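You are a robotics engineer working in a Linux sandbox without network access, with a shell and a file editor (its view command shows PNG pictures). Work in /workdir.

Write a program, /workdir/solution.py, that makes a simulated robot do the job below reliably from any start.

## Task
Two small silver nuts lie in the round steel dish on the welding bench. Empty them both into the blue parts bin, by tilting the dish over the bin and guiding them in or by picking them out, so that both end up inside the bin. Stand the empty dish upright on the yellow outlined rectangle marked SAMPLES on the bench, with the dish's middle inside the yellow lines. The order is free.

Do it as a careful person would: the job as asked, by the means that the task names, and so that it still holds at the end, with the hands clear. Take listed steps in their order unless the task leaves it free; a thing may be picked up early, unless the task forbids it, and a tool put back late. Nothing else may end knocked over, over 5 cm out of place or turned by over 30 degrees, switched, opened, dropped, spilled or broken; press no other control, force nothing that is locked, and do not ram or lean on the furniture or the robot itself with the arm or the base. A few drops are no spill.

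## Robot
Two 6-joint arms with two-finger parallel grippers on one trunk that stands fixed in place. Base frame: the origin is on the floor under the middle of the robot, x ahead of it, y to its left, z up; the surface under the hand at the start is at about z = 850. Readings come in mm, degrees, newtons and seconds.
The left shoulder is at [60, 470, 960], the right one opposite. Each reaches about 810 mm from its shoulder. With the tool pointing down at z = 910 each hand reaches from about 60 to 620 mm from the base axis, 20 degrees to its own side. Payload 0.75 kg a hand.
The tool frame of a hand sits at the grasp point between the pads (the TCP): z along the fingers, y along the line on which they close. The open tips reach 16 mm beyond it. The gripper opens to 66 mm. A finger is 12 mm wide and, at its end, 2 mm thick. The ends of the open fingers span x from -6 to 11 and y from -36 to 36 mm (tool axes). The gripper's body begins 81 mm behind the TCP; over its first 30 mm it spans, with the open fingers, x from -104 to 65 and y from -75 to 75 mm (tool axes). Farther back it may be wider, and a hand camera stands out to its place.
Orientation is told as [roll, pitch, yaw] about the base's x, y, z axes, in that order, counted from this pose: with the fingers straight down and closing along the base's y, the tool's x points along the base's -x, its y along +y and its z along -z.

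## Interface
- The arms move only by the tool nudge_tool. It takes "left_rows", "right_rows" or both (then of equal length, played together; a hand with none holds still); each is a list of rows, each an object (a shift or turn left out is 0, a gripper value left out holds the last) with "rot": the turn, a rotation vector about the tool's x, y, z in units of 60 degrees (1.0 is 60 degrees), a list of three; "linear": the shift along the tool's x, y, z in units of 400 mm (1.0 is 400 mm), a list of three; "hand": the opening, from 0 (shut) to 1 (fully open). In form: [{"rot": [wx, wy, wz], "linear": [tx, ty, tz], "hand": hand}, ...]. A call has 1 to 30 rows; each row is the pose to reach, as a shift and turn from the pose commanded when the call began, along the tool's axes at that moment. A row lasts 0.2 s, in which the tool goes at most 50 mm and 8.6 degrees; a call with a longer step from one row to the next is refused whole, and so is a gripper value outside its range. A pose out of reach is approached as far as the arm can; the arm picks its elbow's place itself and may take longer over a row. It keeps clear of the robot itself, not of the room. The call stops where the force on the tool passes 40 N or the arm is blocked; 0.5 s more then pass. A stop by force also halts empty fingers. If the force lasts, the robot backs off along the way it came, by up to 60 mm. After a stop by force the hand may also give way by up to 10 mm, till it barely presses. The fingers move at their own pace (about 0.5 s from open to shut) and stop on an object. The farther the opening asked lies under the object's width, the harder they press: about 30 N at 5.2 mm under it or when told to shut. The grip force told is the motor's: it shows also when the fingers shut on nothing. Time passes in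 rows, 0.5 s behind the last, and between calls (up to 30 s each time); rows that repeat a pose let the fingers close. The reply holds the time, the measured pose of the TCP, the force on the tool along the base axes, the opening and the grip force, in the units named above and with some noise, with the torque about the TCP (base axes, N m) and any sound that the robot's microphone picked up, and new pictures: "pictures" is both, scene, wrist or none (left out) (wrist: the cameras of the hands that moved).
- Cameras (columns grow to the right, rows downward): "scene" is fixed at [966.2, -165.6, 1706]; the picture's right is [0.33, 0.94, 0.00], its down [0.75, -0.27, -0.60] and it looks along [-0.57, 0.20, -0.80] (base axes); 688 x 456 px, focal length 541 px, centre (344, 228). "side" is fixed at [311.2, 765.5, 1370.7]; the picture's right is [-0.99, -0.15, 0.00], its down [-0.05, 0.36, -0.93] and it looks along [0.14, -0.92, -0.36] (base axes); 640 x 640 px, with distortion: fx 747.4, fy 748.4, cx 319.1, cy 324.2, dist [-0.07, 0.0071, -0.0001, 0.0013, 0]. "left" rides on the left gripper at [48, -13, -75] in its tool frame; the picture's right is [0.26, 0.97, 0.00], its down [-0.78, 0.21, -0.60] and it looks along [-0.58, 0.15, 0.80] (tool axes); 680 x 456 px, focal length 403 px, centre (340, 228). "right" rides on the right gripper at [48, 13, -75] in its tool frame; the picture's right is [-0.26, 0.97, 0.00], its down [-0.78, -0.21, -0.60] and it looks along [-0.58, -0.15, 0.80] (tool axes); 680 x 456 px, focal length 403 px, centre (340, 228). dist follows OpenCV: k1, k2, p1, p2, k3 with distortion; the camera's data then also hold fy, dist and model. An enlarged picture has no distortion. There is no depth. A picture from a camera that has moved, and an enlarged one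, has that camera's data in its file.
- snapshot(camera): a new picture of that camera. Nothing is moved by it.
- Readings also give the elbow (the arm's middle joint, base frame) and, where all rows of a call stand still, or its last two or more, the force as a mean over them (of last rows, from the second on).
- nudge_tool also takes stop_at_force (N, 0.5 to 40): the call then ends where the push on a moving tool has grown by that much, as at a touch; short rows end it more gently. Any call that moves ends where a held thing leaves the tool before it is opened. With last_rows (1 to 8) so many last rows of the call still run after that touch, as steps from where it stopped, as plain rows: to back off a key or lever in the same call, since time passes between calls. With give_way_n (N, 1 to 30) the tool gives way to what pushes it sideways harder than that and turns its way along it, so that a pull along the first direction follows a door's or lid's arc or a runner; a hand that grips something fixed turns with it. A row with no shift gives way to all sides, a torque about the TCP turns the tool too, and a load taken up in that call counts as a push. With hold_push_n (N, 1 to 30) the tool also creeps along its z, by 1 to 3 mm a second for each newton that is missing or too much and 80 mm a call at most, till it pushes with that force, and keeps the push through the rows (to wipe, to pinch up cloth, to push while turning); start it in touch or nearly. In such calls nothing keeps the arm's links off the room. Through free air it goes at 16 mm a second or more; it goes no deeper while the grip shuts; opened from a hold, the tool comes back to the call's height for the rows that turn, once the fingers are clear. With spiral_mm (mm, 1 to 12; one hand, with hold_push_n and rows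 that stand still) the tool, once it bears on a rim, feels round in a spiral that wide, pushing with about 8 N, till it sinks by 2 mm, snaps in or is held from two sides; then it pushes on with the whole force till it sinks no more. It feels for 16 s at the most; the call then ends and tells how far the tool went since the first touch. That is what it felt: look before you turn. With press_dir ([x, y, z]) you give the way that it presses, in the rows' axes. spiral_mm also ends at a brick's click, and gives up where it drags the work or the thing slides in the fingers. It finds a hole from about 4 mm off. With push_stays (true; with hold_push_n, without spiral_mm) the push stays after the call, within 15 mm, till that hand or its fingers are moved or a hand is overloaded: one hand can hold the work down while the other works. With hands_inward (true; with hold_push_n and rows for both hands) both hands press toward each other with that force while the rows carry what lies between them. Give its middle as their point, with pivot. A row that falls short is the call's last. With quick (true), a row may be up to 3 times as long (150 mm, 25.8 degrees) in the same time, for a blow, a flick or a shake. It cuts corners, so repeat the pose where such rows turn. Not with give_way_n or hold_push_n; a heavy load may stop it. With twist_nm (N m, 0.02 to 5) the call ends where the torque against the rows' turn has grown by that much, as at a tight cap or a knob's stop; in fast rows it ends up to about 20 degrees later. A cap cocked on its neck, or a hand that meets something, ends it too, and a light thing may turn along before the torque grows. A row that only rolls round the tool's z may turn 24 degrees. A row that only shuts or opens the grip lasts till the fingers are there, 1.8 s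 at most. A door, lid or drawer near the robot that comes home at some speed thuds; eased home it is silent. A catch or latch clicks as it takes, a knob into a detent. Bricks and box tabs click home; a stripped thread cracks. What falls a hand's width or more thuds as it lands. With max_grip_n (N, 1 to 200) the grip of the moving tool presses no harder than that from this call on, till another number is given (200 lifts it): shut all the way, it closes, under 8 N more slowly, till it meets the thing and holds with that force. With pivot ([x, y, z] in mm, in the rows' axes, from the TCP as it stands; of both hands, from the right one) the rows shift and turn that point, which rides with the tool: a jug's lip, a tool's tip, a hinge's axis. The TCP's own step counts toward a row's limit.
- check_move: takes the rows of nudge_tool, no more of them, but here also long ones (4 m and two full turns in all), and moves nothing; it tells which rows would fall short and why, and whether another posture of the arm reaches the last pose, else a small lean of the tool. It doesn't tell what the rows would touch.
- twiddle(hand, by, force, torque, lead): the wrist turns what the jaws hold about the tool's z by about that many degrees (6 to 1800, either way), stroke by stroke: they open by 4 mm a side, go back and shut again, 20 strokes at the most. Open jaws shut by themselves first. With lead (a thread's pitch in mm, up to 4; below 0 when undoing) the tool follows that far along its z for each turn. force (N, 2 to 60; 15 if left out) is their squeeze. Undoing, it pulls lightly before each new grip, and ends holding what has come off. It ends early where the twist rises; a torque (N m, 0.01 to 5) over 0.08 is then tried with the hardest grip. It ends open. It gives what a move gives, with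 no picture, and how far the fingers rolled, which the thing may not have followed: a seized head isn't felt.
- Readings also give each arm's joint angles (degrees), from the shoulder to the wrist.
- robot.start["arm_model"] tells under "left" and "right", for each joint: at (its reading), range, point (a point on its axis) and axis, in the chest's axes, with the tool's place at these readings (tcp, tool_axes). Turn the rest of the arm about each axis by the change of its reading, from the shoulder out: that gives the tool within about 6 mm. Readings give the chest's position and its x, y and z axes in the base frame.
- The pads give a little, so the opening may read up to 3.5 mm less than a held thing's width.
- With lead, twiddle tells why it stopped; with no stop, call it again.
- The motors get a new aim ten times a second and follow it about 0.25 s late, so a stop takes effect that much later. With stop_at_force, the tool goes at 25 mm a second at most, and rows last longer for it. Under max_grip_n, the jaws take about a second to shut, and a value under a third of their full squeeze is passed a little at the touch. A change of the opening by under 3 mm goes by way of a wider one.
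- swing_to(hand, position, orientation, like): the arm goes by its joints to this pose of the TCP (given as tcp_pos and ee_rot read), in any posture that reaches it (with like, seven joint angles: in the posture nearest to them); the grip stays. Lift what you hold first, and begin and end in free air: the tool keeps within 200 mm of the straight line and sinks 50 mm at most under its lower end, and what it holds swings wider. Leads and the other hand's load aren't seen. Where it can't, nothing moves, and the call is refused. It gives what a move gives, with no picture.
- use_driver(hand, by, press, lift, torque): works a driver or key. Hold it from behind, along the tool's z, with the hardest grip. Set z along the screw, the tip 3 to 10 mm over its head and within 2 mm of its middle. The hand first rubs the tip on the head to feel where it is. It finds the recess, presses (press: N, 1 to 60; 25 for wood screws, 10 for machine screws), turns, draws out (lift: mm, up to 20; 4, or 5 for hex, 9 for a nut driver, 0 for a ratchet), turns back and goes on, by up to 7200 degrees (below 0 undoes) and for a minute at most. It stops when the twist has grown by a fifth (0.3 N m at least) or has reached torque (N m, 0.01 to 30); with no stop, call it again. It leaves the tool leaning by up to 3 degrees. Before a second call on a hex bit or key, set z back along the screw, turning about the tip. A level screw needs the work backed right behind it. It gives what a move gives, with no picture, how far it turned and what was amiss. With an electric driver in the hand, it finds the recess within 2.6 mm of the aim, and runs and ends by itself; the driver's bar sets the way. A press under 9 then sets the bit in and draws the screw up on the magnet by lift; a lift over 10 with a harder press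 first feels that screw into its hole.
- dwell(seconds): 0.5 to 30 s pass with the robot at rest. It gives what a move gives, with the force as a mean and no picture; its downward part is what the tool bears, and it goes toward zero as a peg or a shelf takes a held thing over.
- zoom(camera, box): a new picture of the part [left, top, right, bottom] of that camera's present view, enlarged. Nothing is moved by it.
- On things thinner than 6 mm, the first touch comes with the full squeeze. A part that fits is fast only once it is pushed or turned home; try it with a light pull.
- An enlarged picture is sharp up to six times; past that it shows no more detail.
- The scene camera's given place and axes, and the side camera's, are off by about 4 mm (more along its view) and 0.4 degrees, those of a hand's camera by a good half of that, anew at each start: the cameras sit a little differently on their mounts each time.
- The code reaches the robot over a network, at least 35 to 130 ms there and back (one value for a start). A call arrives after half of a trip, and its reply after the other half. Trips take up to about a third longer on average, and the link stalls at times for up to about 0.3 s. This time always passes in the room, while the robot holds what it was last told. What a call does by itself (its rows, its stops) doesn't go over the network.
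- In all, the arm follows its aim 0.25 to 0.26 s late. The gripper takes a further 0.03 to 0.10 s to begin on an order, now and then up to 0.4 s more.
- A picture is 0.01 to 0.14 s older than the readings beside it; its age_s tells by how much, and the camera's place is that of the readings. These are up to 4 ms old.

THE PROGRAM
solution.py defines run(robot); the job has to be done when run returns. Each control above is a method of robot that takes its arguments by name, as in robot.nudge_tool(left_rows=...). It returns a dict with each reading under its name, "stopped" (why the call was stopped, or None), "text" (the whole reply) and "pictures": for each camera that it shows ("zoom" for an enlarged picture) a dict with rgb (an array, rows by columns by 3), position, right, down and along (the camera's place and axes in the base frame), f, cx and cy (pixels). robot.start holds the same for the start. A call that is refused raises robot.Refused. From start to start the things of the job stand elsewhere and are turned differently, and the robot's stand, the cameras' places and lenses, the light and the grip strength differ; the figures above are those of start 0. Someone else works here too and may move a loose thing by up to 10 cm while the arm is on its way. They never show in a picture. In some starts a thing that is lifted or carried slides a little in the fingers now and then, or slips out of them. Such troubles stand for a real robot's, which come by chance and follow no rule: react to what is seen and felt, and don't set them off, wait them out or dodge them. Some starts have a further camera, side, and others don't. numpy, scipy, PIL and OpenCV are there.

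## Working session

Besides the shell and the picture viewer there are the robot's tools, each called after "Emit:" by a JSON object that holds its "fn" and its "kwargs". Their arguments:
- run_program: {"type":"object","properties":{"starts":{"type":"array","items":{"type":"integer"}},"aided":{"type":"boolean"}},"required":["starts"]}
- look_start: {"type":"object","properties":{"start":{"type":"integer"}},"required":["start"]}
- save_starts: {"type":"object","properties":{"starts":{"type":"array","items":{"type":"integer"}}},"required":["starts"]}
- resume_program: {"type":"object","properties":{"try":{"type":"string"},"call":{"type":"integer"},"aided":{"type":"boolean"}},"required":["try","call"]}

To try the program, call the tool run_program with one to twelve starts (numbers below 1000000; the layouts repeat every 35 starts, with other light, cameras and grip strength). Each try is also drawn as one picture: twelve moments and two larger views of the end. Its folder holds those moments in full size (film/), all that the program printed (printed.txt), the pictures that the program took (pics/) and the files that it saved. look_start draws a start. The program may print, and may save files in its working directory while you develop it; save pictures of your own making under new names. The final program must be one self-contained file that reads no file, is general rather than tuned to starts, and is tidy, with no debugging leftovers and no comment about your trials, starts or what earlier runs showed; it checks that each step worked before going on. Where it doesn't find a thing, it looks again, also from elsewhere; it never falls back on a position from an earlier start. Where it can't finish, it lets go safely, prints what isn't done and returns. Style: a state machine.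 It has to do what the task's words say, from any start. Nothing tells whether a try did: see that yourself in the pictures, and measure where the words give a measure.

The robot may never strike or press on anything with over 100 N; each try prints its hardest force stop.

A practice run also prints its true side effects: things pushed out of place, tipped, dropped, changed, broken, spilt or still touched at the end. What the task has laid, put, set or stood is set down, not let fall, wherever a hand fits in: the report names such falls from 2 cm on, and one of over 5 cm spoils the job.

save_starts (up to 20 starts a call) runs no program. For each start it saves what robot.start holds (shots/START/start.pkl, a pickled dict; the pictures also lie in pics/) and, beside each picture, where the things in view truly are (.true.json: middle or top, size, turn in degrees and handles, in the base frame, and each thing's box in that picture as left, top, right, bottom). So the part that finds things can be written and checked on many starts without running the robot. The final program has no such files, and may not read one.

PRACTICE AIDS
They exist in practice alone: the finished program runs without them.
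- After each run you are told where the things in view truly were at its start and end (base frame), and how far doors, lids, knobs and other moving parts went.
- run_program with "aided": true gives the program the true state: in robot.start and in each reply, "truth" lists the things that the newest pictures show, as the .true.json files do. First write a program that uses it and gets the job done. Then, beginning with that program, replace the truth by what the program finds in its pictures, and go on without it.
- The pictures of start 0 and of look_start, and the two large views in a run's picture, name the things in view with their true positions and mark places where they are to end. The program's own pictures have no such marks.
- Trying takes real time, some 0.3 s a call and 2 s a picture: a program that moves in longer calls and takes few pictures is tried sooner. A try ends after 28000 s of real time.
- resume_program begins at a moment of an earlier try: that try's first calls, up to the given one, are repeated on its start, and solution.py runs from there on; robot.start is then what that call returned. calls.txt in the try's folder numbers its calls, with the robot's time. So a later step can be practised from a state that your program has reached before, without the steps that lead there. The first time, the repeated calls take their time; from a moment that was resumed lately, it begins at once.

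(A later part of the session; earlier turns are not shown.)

View /workdir/pics/m0.png

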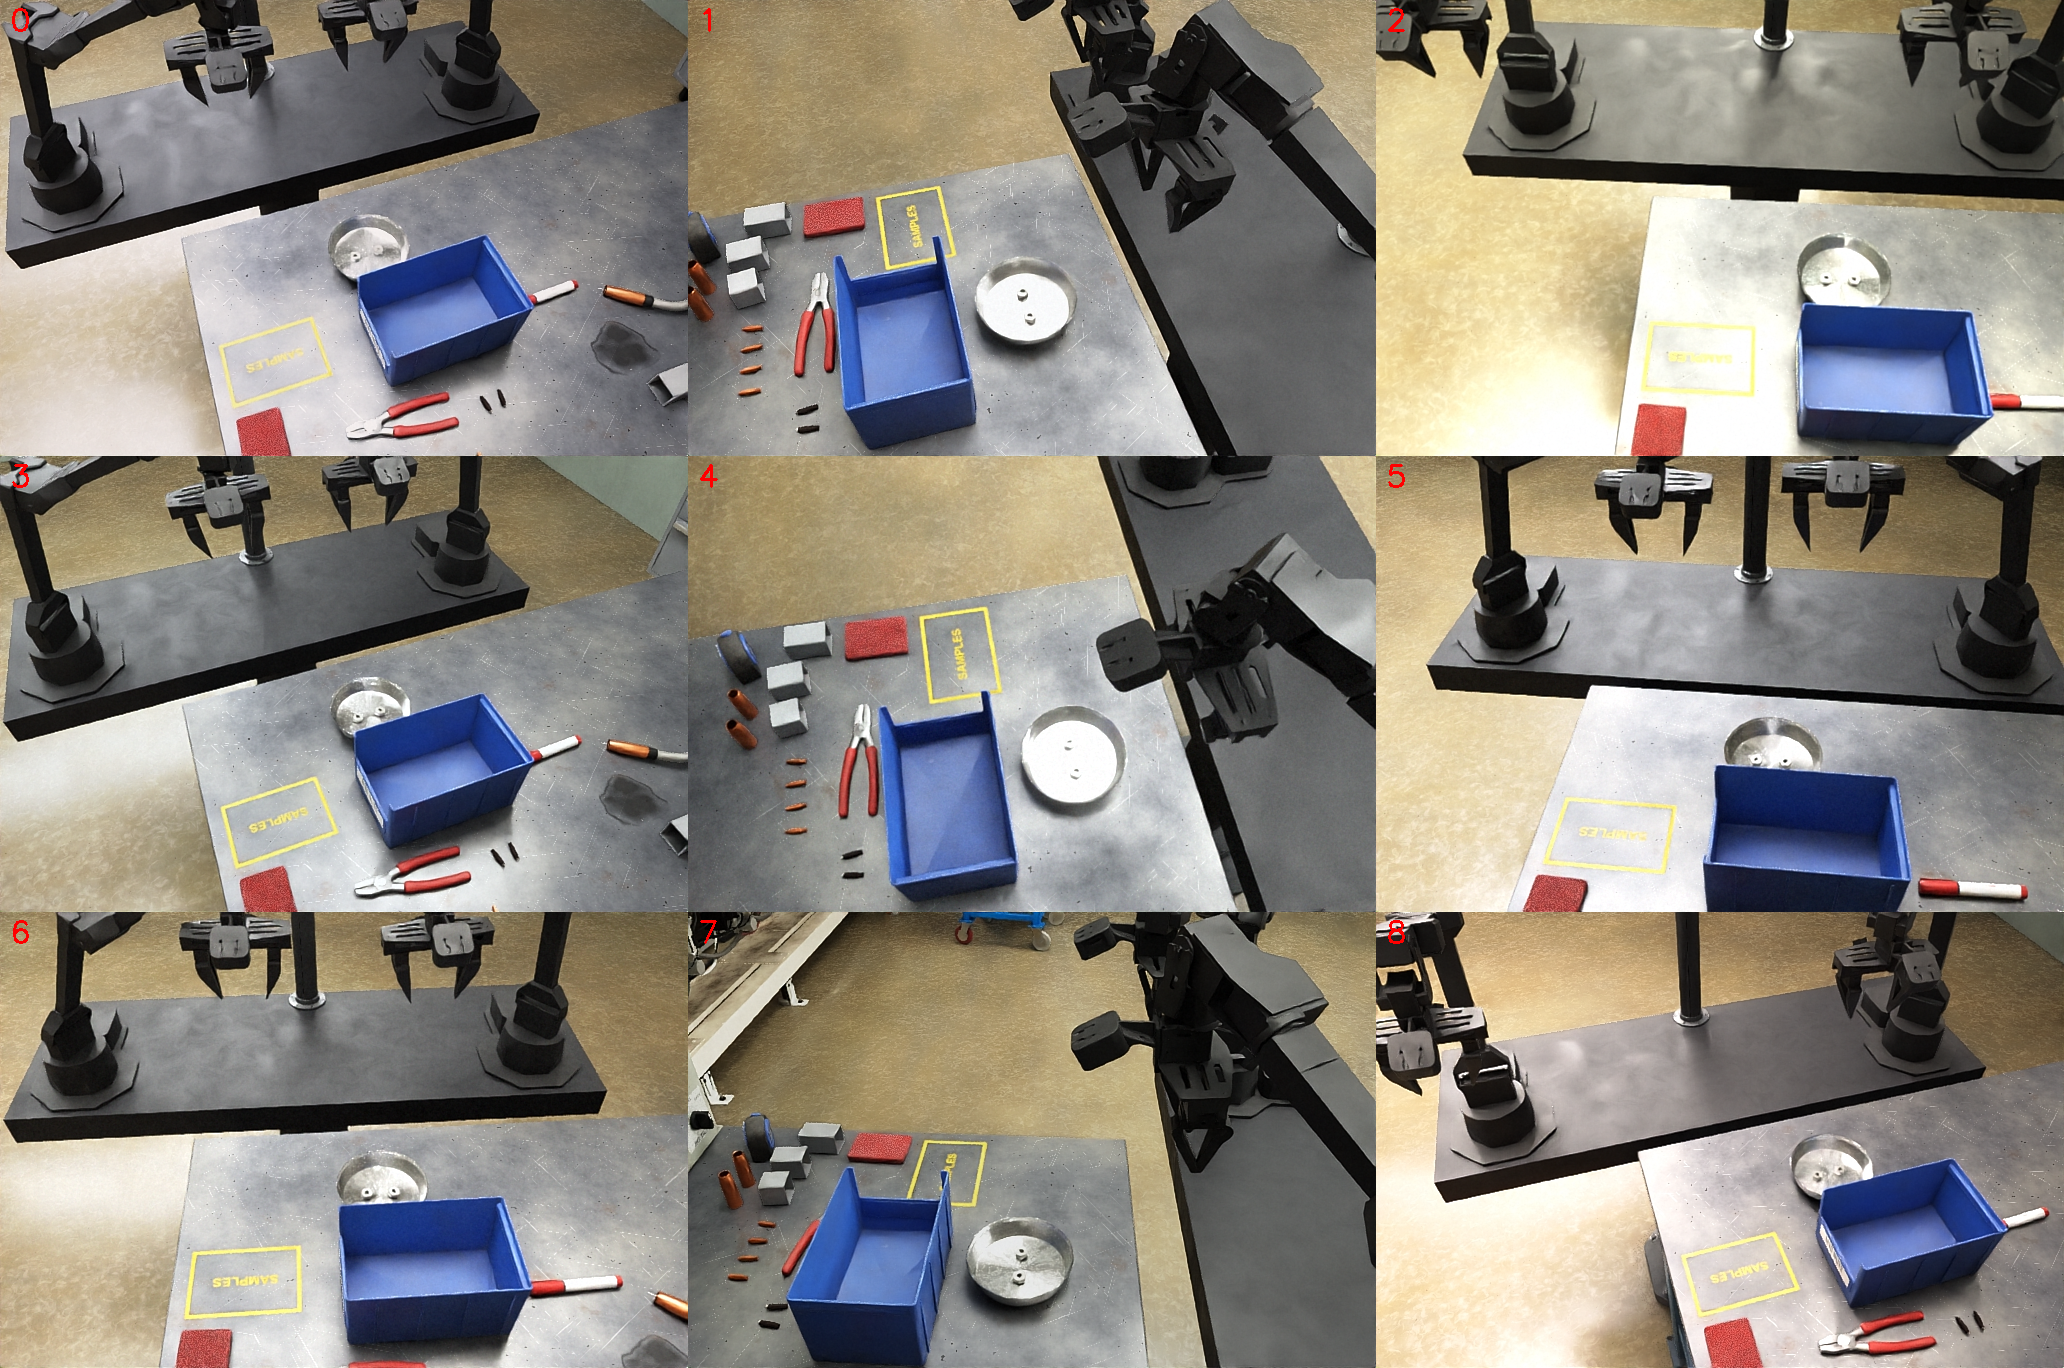

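View /workdir/pics/m1.png

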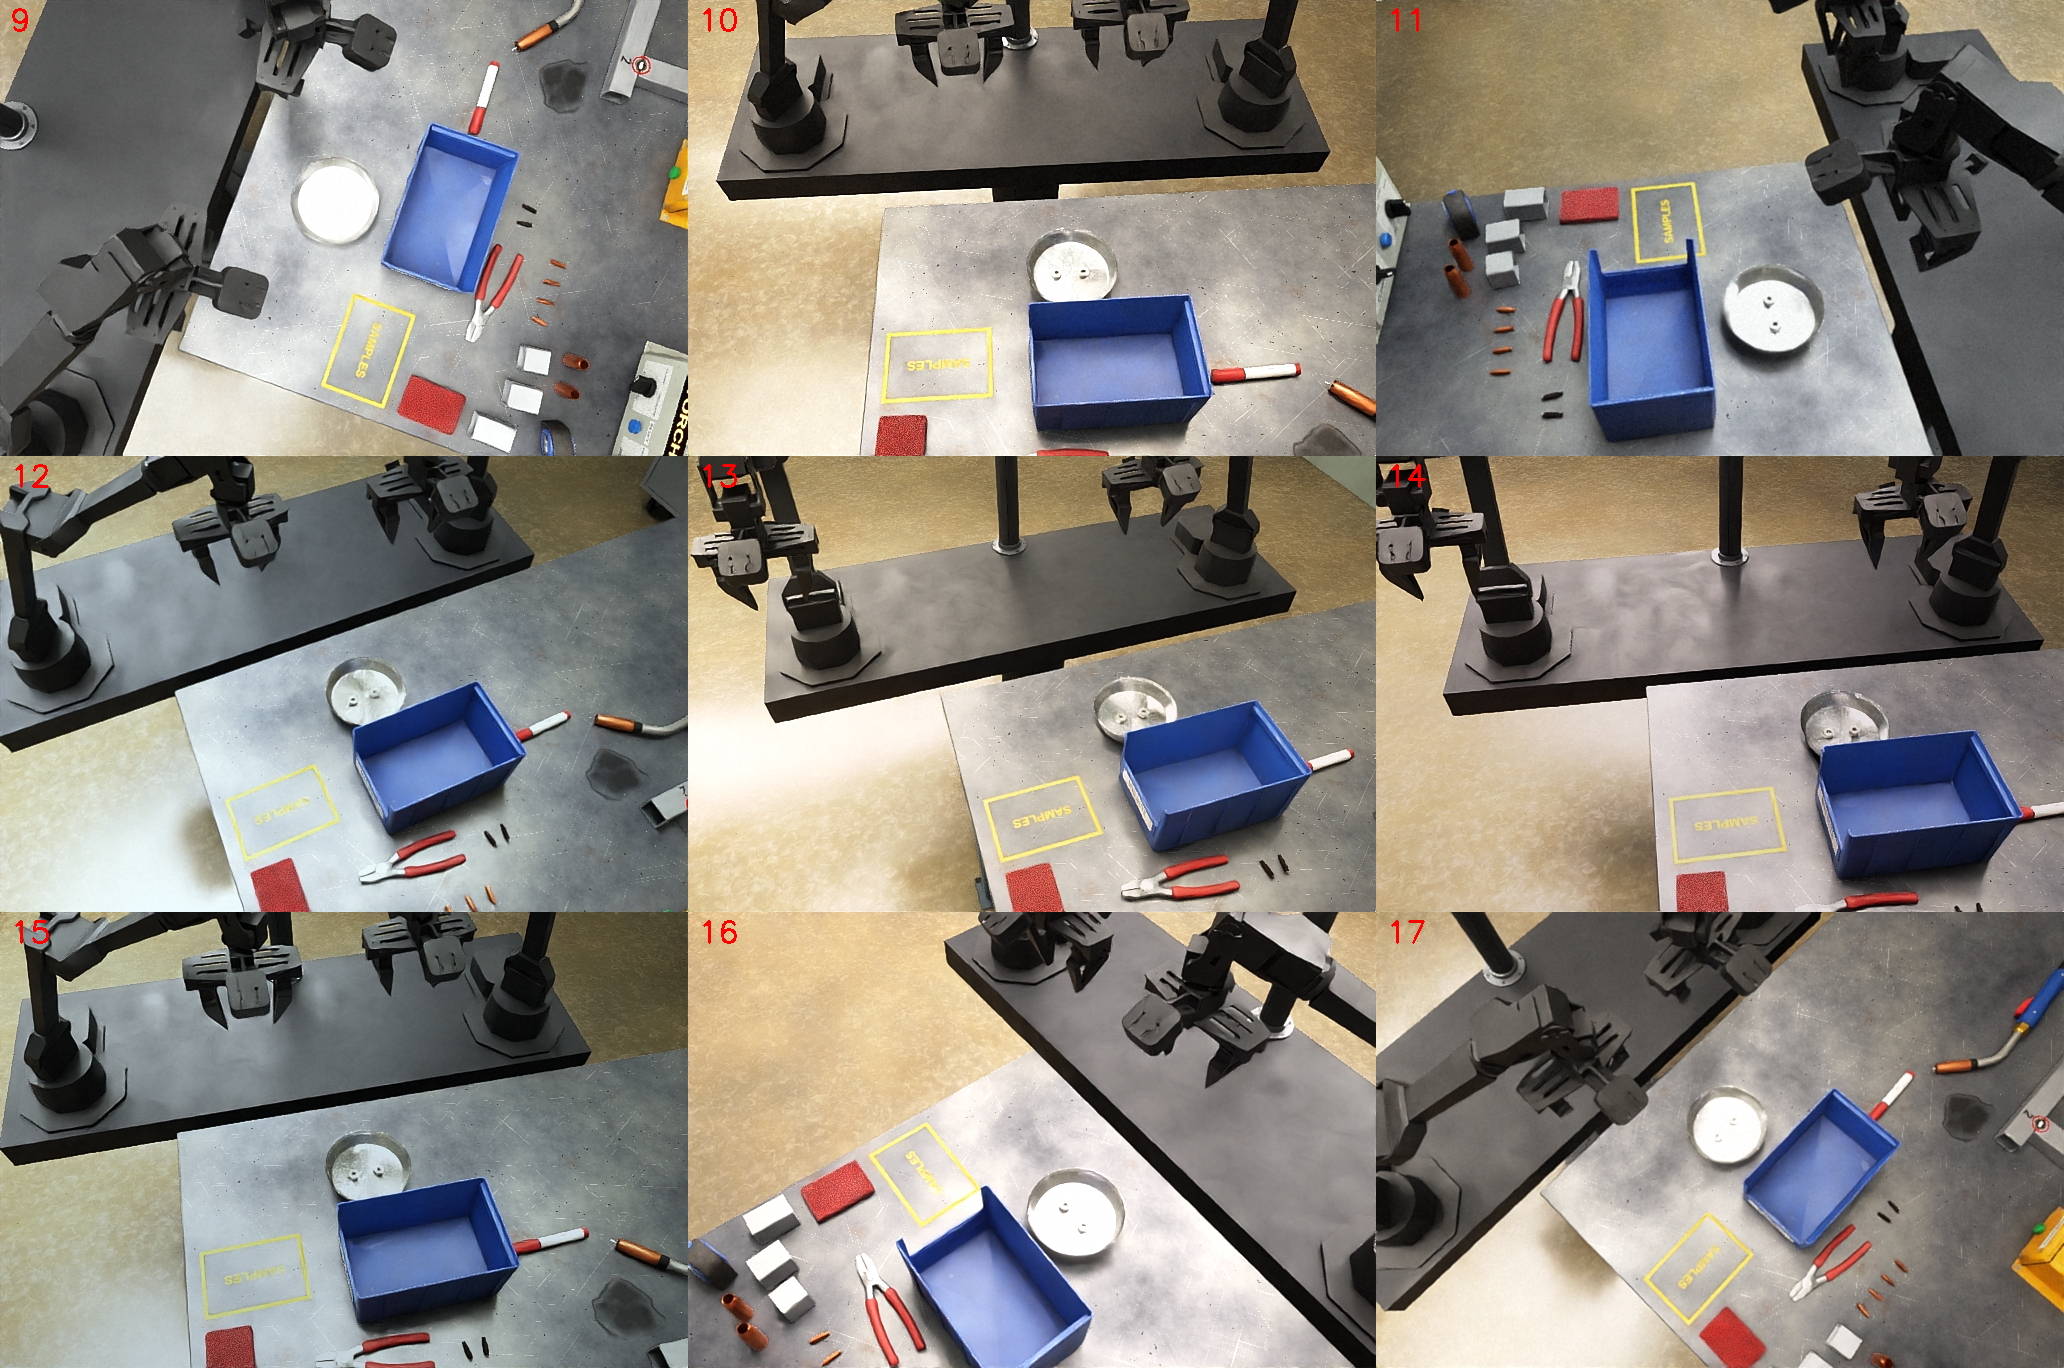

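Emit:
{"fn": "save_starts", "kwargs": {"starts": [20,21,22,23,24,25,26,27,28,29,30,31,32,33,34,35,36,37,38,39]}}

```text
shots/20: start.pkl, pics/000_scene.true.json, pics/000_right.true.json, pics/000_left.true.json, pics/000_side.true.json
shots/21: start.pkl, pics/000_scene.true.json, pics/000_right.true.json, pics/000_left.true.json, pics/000_side.true.json
shots/22: start.pkl, pics/000_scene.true.json, pics/000_right.true.json, pics/000_left.true.json, pics/000_side.true.json
shots/23: start.pkl, pics/000_scene.true.json, pics/000_right.true.json, pics/000_left.true.json, pics/000_side.true.json
shots/24: start.pkl, pics/000_scene.true.json, pics/000_right.true.json, pics/000_left.true.json, pics/000_side.true.json
shots/25: start.pkl, pics/000_scene.true.json, pics/000_right.true.json, pics/000_left.true.json, pics/000_side.true.json
shots/26: start.pkl, pics/000_scene.true.json, pics/000_right.true.json, pics/000_left.true.json, pics/000_side.true.json
shots/27: start.pkl, pics/000_scene.true.json, pics/000_right.true.json, pics/000_left.true.json, pics/000_side.true.json
shots/28: start.pkl, pics/000_scene.true.json, pics/000_right.true.json, pics/000_left.true.json, pics/000_side.true.json
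shots/29: start.pkl, pics/000_scene.true.json, pics/000_right.true.json, pics/000_left.true.json, pics/000_side.true.json
shots/30: start.pkl, pics/000_scene.true.json, pics/000_right.true.json, pics/000_left.true.json, pics/000_side.true.json
shots/31: start.pkl, pics/000_scene.true.json, pics/000_right.true.json, pics/000_left.true.json, pics/000_side.true.json
shots/32: start.pkl, pics/000_scene.true.json, pics/000_right.true.json, pics/000_left.true.json, pics/000_side.true.json
shots/33: start.pkl, pics/000_scene.true.json, pics/000_right.true.json, pics/000_left.true.json, pics/000_side.true.json
shots/34: start.pkl, pics/000_scene.true.json, pics/000_right.true.json, pics/000_left.true.json, pics/000_side.true.json
shots/35: start.pkl, pics/000_scene.true.json, pics/000_right.true.json, pics/000_left.true.json, pics/000_side.true.json
shots/36: start.pkl, pics/000_scene.true.json, pics/000_right.true.json, pics/000_left.true.json, pics/000_side.true.json
shots/37: start.pkl, pics/000_scene.true.json, pics/000_right.true.json, pics/000_left.true.json, pics/000_side.true.json
shots/38: start.pkl, pics/000_scene.true.json, pics/000_right.true.json, pics/000_left.true.json, pics/000_side.true.json
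shots/39: start.pkl, pics/000_scene.true.json, pics/000_right.true.json, pics/000_left.true.json, pics/000_side.true.json
```

```bash
cd /workdir; cat > lsstarts.py <<'E'
import json,pickle,glob,sys,numpy as np
for s in sorted(int(p.split('/')[1]) for p in glob.glob('shots/*/start.pkl')):
    if s<int(sys.argv[1]): continue
    d=pickle.load(open(f'shots/{s}/start.pkl','rb'))
    th={}
    for f in glob.glob(f'shots/{s}/pics/*.true.json'):
        for t in json.load(open(f))['things']:
            th[(t['name'],tuple(t.get('centre',t.get('top'))))]=t
    print(s,len(d['pictures']),np.round(d['pictures']['scene']['position']).astype(int),' '.join(f"{k[0][:5]}{[int(v) for v in k[1]]}/{t['yaw']:.0f}" for k,t in sorted(th.items())).replace(', ',','))
E
python3 lsstarts.py 20
python3 -c "
import pickle,cv2,numpy as np
ims=[]
for s in [1,2,5,9,11,12,16,17,22]:
    d=pickle.load(open(f'shots/{s}/start.pkl','rb'))
    im=d['pictures']['left']['rgb'][:,:,::-1].copy()
    cv2.putText(im,str(s),(10,30),0,1,(0,0,255),2)
    ims.append(im)
cv2.imwrite(f'pics/m0.png',np.vstack([np.hstack(ims[i*3:i*3+3]) for i in range(3)]))
"
```

```text
20 4 [ 947  510 1470] M10 n[390,85,868]/-90 M10 n[390,130,868]/-90 parts[570,150,912]/0 steel[390,110,871]/-90 yello[530,-110,850]/-90
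21 4 [ 535  512 1701] M10 n[390,35,868]/-90 M10 n[390,80,868]/-90 parts[570,100,912]/0 steel[390,60,871]/-90 yello[530,-160,850]/-90
22 4 [ 513  -82 1914] M10 n[390,85,868]/-90 M10 n[390,130,868]/-90 parts[570,150,912]/0 steel[390,110,871]/-90 yello[530,-110,850]/-90
23 4 [ 770  290 1749] M10 n[390,35,868]/-90 M10 n[390,80,868]/-90 marke[575,325,859]/-88 parts[570,100,912]/0 steel[390,60,871]/-90 yello[530,-160,850]/-90
24 4 [ 374 -406 1864] M10 n[390,85,868]/-90 M10 n[390,130,868]/-90 parts[570,150,912]/0 steel[390,110,871]/-90 yello[530,-110,850]/-90
25 4 [ 911  285 1650] M10 n[390,35,868]/-90 M10 n[390,80,868]/-90 marke[575,325,859]/-88 parts[570,100,912]/0 steel[390,60,871]/-90 yello[530,-160,850]/-90
26 4 [ 428  929 1682] M10 n[390,85,868]/-90 M10 n[390,130,868]/-90 parts[570,150,912]/0 steel[390,110,871]/-90 yello[530,-110,850]/-90
27 4 [ 624  -48 1863] M10 n[390,35,868]/-90 M10 n[390,80,868]/-90 marke[575,325,859]/-88 parts[570,100,912]/0 steel[390,60,871]/-90 yello[530,-160,850]/-90
28 4 [ 966  404 1504] M10 n[390,35,868]/-90 M10 n[390,80,868]/-90 parts[570,100,912]/0 steel[390,60,871]/-90 yello[530,-160,850]/-90
29 4 [ 573   -1 1886] M10 n[390,35,868]/-90 M10 n[390,80,868]/-90 marke[575,325,859]/-88 parts[570,100,912]/0 steel[390,60,871]/-90 yello[530,-160,850]/-90
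30 4 [1000 -273 1612] M10 n[390,35,868]/-90 M10 n[390,80,868]/-90 parts[570,100,912]/0 steel[390,60,871]/-90 yello[530,-160,850]/-90
31 4 [ 580  455 1734] M10 n[390,35,868]/-90 M10 n[390,80,868]/-90 parts[570,100,912]/0 steel[390,60,871]/-90 yello[530,-160,850]/-90
32 4 [ 901 -218 1699] M10 n[390,35,868]/-90 M10 n[390,80,868]/-90 parts[570,100,912]/0 steel[390,60,871]/-90 yello[530,-160,850]/-90
33 4 [ 219 -522 1708] M10 n[390,35,868]/-90 M10 n[390,80,868]/-90 parts[570,100,912]/0 steel[390,60,871]/-90 yello[530,-160,850]/-90
34 4 [ 957  436 1483] M10 n[390,35,868]/-90 M10 n[390,80,868]/-90 parts[570,100,912]/0 steel[390,60,871]/-90 yello[530,-160,850]/-90
35 4 [ 402  676 1559] M10 n[440,35,868]/-90 M10 n[440,80,868]/-90 parts[615,117,912]/1 steel[440,60,871]/-90 yello[580,-160,850]/-90
36 4 [ 796  514 1509] M10 n[390,-15,868]/-90 M10 n[390,30,868]/-90 parts[570,50,912]/0 steel[390,10,871]/-90 yello[530,-210,850]/-90
37 4 [1097  -10 1583] M10 n[440,85,868]/-90 M10 n[440,130,868]/-90 parts[620,150,912]/0 steel[440,110,871]/-90 yello[580,-110,850]/-90
38 4 [ 833  174 1745] M10 n[440,35,868]/-90 M10 n[440,80,868]/-90 parts[620,100,912]/0 steel[440,60,871]/-90 yello[580,-160,850]/-90
39 4 [ 923  232 1682] M10 n[390,85,868]/-90 M10 n[390,130,868]/-90 parts[570,150,912]/0 steel[390,110,871]/-90 yello[530,-110,850]/-90
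```

View /workdir/pics/m0.png

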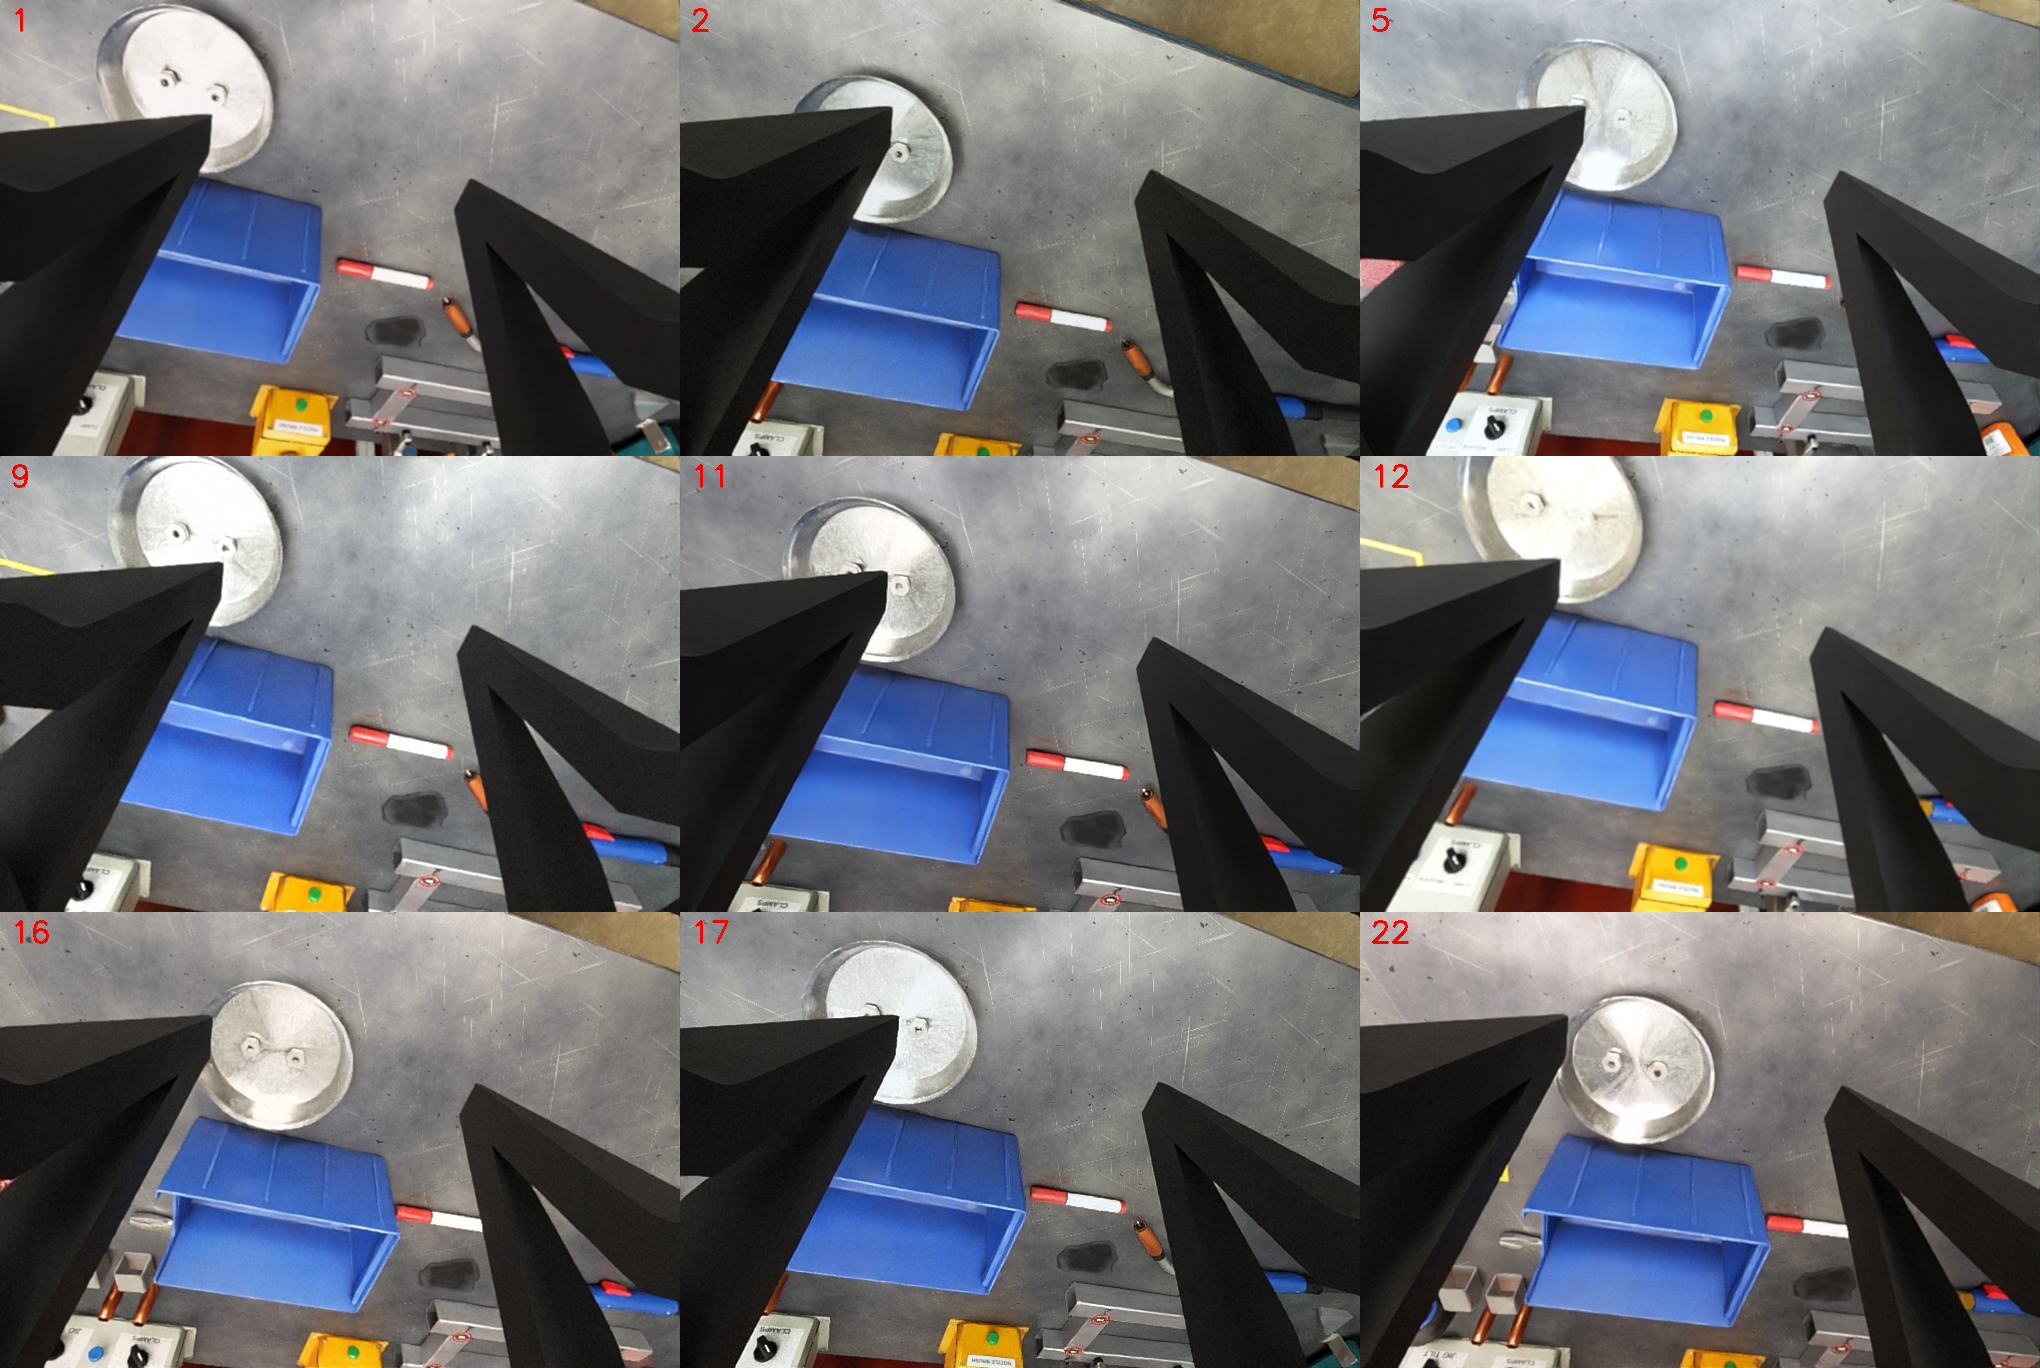

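```bash
mkdir -p /workdir/dev; cd /workdir; cat > dev/base.py <<'E'
import numpy as np, cv2, pickle, time
from scipy.spatial.transform import Rotation as Rot
R0 = np.diag([-1.0, 1.0, -1.0])
def rot_from_rpy(rpy): return Rot.from_euler('xyz', rpy, degrees=True).as_matrix() @ R0
def rpy_from_rot(R): return Rot.from_matrix(R @ R0).as_euler('xyz', degrees=True)
def project(cam, P):
    d = np.asarray(P, float) - cam['position']
    z = d @ cam['along']; x = d @ cam['right'] / z; y = d @ cam['down'] / z
    if 'dist' in cam:
        k1,k2,p1,p2,k3 = cam['dist']; r2 = x*x+y*y; s = 1+k1*r2+k2*r2*r2+k3*r2**3
        x, y = x*s+2*p1*x*y+p2*(r2+2*x*x), y*s+p1*(r2+2*y*y)+2*p2*x*y
    return np.stack([cam['cx']+cam['f']*x, cam['cy']+cam.get('fy',cam['f'])*y], -1)
class Arm:
    def __init__(s, robot, side):
        s.robot, s.side = robot, side
        s.r = robot.start
        s.cp, s.cR = s.pose()
    def pose(s):
        return np.array(s.r[s.side+'_tcp_pos'], float), rot_from_rpy(s.r[s.side+'_ee_rot'])
    def rows(s, p, R, hand=None, step=35, turn=7, hold=0):
        lin = s.cR.T @ (np.asarray(p, float)-s.cp); rv = np.degrees(Rot.from_matrix(s.cR.T @ R).as_rotvec())
        n = int(max(1, np.ceil(np.linalg.norm(lin)/step), np.ceil(np.linalg.norm(rv)/turn)))
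        rows = [dict(linear=list(lin*(i+1)/n/400), rot=list(rv*(i+1)/n/60)) for i in range(n)]
        rows += [dict(rows[-1]) for _ in range(hold)]
        if hand is not None:
            for r in rows: r['hand'] = hand
        return rows
    def go(s, p, R=None, hand=None, step=35, turn=7, hold=1, **kw):
        R = s.cR if R is None else R
        s.r = s.robot.nudge_tool(**{s.side+'_rows': s.rows(p, R, hand, step, turn, hold)}, **kw)
        s.cp, s.cR = np.asarray(p, float), R
        m = s.pose()
        print(s.side, 't=%.1f'%s.r['time'], 'cmd', np.round(p,1), np.round(rpy_from_rot(R),1), 'got', m[0], s.r[s.side+'_ee_rot'], 'F', s.r[s.side+'_wrist_force'], 'op', s.r[s.side+'_opening'], s.r[s.side+'_gripper_force'], s.r['stopped'])
        if s.r['stopped']: s.cp, s.cR = m
        return s.r
def zoom_at(robot, name, cam, P, mm):
    uv = project(cam, P); h = mm*cam['f']/((np.asarray(P)-cam['position'])@cam['along'])
    H, W = cam['rgb'].shape[:2]
    box = [max(0,uv[0]-h), max(0,uv[1]-h), min(W,uv[0]+h), min(H,uv[1]+h)]
    return robot.zoom(camera=name, box=[int(round(b)) for b in box])
E
cat dev/base.py > solution.py; cat >> solution.py <<'E'
def run(robot):
    P = robot.start['pictures']
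    L = Arm(robot,'left'); Rr = Arm(robot,'right')
    r = zoom_at(robot,'side',P['side'],[440,60,871],95); print(r['text']); print({k:v if k!='rgb' else v.shape for k,v in r['pictures']['zoom'].items()})
    zoom_at(robot,'side',P['side'],[615,117,912],140)
    zoom_at(robot,'scene',P['scene'],[615,117,912],160)
    Rr.go([300,-400,1160])
    r=L.go([330,200,1100], rot_from_rpy([0,0,0]), hand=17/66); print(r['text'])
    zoom_at(robot,'side',P['side'],L.pose()[0]+[20,0,80],130)
    zoom_at(robot,'scene',P['scene'],L.pose()[0]+[20,0,80],130)
    L.go([330,200,1100], rot_from_rpy([0,0,-90]))
    zoom_at(robot,'side',P['side'],L.pose()[0]+[0,0,80],130)
    zoom_at(robot,'scene',P['scene'],L.pose()[0]+[0,0,80],130)
    L.go([330,200,1100], rot_from_rpy([0,0,0]))
    for z in (1020,960,920):
        r=L.go([410,70,z], rot_from_rpy([0,0,0]), hand=0.6, pictures='wrist')
        zoom_at(robot,'left',r['pictures']['left'],[440,60,871],90)
E
```

```text
(no output)
```

Emit:
{"fn": "run_program", "kwargs": {"starts": [0], "aided": true}}

```text
start 0: the program ran to its end; ended at 16 s after 17 calls; force stops 0; side effects: none; picture: runs/003_start0/film.png
truly, at the start (base frame, mm): M10 nut middle [440.0, 80.0, 868.0], turned -90.0 degrees; parts bin middle [615.0, 117.0, 912.0], turned 1.0 degrees; M10 nut middle [440.0, 35.0, 868.0], turned -90.0 degrees; steel parts dish middle [440.0, 60.0, 871.0], turned -90.0 degrees; yellow marked square top [580.0, -160.0, 850.0], turned -90.0 degrees
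truly, at the end (base frame, mm): M10 nut middle [440.0, 80.0, 868.0], turned -90.0 degrees; parts bin middle [615.0, 117.0, 912.0], turned 1.0 degrees; M10 nut middle [440.0, 35.0, 868.0], turned -90.0 degrees; steel parts dish middle [440.0, 60.0, 871.0], turned -90.0 degrees; yellow marked square top [580.0, -160.0, 850.0], turned -90.0 degrees; pliers middle [737.0, 0.0, 858.0], turned -96.0 degrees; marker pen middle [625.0, 325.0, 859.0], turned -88.0 degrees; burnt contact tip middle [764.0, 137.0, 854.0], turned 6.0 degrees; burnt contact tip middle [764.0, 165.0, 854.0], turned -8.0 degrees; scouring pad middle [710.0, -210.0, 856.0], turned -2.0 degrees; new contact tip middle [840.0, 55.0, 854.0], turned 3.0 degrees; new contact tip middle [840.0, 20.0, 854.0], turned 3.0 degrees; new contact tip middle [840.0, -15.0, 854.0], turned -8.0 degrees
3.78 times; it has an f, cx and cy of its own
{'position': array([ 311.2,  765.5, 1370.7]), 'right': array([-0.9893, -0.1457,  0.    ]), 'down': array([-0.0529,  0.3589, -0.9319]), 'along': array([ 0.1358, -0.9219, -0.3628]), 'f': 2821.8, 'cx': 403.0, 'cy': -365.6, 'age_s': 0.026, 'rgb': (640, 640, 3)}
right t=2.8 cmd [ 300 -400 1160] [-0.5  0.2  0. ] got [ 303.4 -402.  1157. ] [0.1, 1.0, 0.0] F [8.5, 2.9, 7.5] op 66.0 0.1 None
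left t=4.4 cmd [ 330  200 1100] [0. 0. 0.] got [ 331.4  197.9 1094.5] [0.8, 0.7, 0.2] F [11.7, -13.1, 8.3] op 17.0 0.1 None
time: 4.4
left_tcp_pos: [331.4, 197.9, 1094.5]
left_ee_rot: [0.8, 0.7, 0.2]
left_wrist_force: [11.7, -13.1, 8.3]
left_moment: [0.28, 0.17, 0.05]
left_opening: 17.0
left_gripper_force: 0.1
left_joint angles: [45.1, 6.1, 0.0, 75.8, 0.0, 99.2, 45.3]
left_elbow: [124.0, 406.0, 1252.1]
right_tcp_pos: [303.4, -402.2, 1157.0]
right_ee_rot: [0.1, 1.0, 0.0]
right_wrist_force: [8.4, 3.8, 5.4]
right_moment: [-0.1, 0.18, -0.05]
right_opening: 66.0
right_gripper_force: 0.1
right_joint angles: [15.3, -16.8, 0.0, 88.9, 0.4, 108.9, 15.4]
right_elbow: [30.9, -477.9, 1264.0]
left joints allow a turn about the tool's z of: [220.0, -130.0]
chest position: [-0.0, -0.1, 960.2]
chest axes: [[1.0, 0.0, 0.0], [0.0, 1.0, 0.0], [0.0, 0.0, 1.0]]
left t=7.8 cmd [ 330  200 1100] [  0.   0. -90.] got [ 331.4  198.7 1094.8] [-0.7, 0.4, -89.7] F [6.5, -7.1, 1.9] op 17.0 0.1 None
left t=11.3 cmd [ 330  200 1100] [0. 0. 0.] got [ 331.5  200.  1094.9] [0.4, 0.8, 0.0] F [4.5, -1.9, -2.3] op 17.0 0.0 None
left t=13.1 cmd [ 410   70 1020] [0. 0. 0.] got [ 411.2   72.3 1021.2] [-0.1, 0.1, 0.0] F [-18.6, 21.6, -10.9] op 40.0 0.1 None
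left t=14.3 cmd [410  70 960] [0. 0. 0.] got [412.   70.1 952. ] [0.7, 0.8, 0.0] F [15.7, -15.0, 5.0] op 40.0 0.1 None
left t=15.5 cmd [410  70 920] [0. 0. 0.] got [410.5  70.5 916.5] [0.3, 0.5, 0.0] F [11.2, -11.2, 3.2] op 40.0 0.0 None
```

```bash
cd /workdir; ls runs/003_start0 runs/003_start0/pics; cat runs/003_start0/calls.txt | cut -c1-200; cat > dev/mont.py <<'E'
import sys,cv2,numpy as np
def mont(files,out,cols=3,w=660,h=None):
    ims=[]
    for f in files:
        im=cv2.imread(f) if isinstance(f,str) else f
        s=w/im.shape[1]
        if h: s=min(s,h/im.shape[0])
        im=cv2.resize(im,None,fx=s,fy=s,interpolation=cv2.INTER_AREA if s<1 else cv2.INTER_CUBIC)
        if isinstance(f,str): cv2.putText(im,f.split('/')[-1][:-4],(5,20),0,0.6,(0,0,255),2)
        ims.append(im)
    H=max(i.shape[0] for i in ims); W=max(i.shape[1] for i in ims)
    rows=(len(ims)+cols-1)//cols
    M=np.zeros((rows*H,cols*W,3),np.uint8)
    for k,im in enumerate(ims): M[k//cols*H:k//cols*H+im.shape[0],k%cols*W:k%cols*W+im.shape[1]]=im
    cv2.imwrite(out,M)
if __name__=='__main__':
    mont(sys.argv[3:],'/workdir/pics/m.png',int(sys.argv[1]),int(sys.argv[2]))
E
python3 dev/mont.py 4 500 $(ls runs/003_start0/pics/*zoom*.png | head -7)
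```

```text
runs/003_start0:
calls.txt
film
film.png
pics
printed.txt
solution.py

runs/003_start0/pics:
000_left.json
000_left.png
000_right.json
000_right.png
000_scene.json
000_scene.png
000_side.json
000_side.png
001_zoom.json
001_zoom.png
002_zoom.json
002_zoom.png
003_zoom.json
003_zoom.png
006_zoom.json
006_zoom.png
007_zoom.json
007_zoom.png
010_zoom.json
010_zoom.png
011_zoom.json
011_zoom.png
013_left.json
013_left.png
015_zoom.json
015_zoom.png
016_left.json
016_left.png
017_zoom.json
017_zoom.png
018_left.json
018_left.png
019_zoom.json
019_zoom.png
1 0.1 s zoom
2 0.2 s zoom
3 0.2 s zoom
4 2.8 s nudge_tool
5 4.4 s nudge_tool
6 4.4 s zoom
7 4.5 s zoom
8 7.8 s nudge_tool
9 7.9 s zoom
10 8.0 s zoom
11 11.3 s nudge_tool
12 13.1 s nudge_tool
13 13.1 s zoom
14 14.3 s nudge_tool
15 14.4 s zoom
16 15.5 s nudge_tool
17 15.6 s zoom
```

View /workdir/pics/m.png

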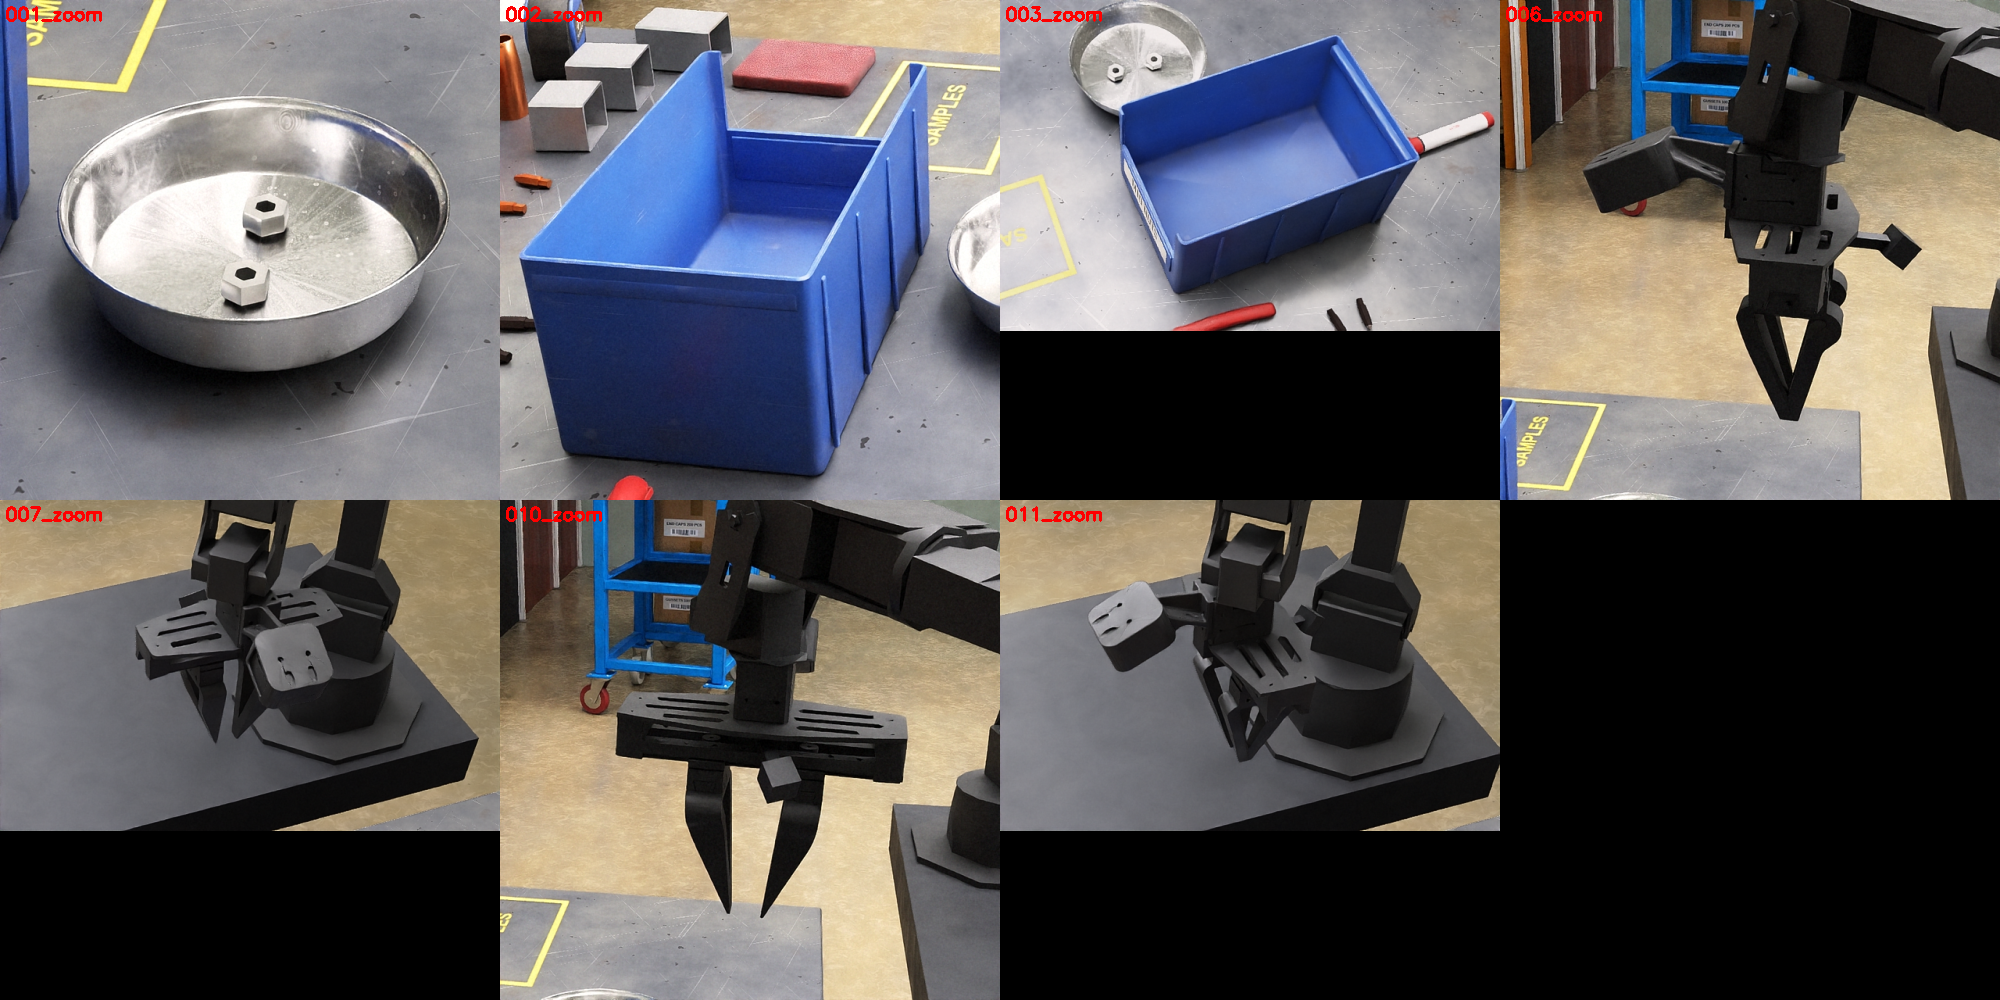

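```bash
cd /workdir; P=runs/003_start0/pics; python3 dev/mont.py 3 600 $P/013_left.png $P/016_left.png $P/018_left.png $P/015_zoom.png $P/017_zoom.png $P/019_zoom.png; cat $P/018_left.json
```

```text
{"position": [363.9, 57.9, 992.9], "right": [-0.258, 0.9662, 0.0071], "down": [0.7795, 0.2037, 0.5924], "along": [0.5708, 0.1584, -0.8056], "f": 403.0, "cx": 340.0, "cy": 228.0, "age_s": 0.018}
```

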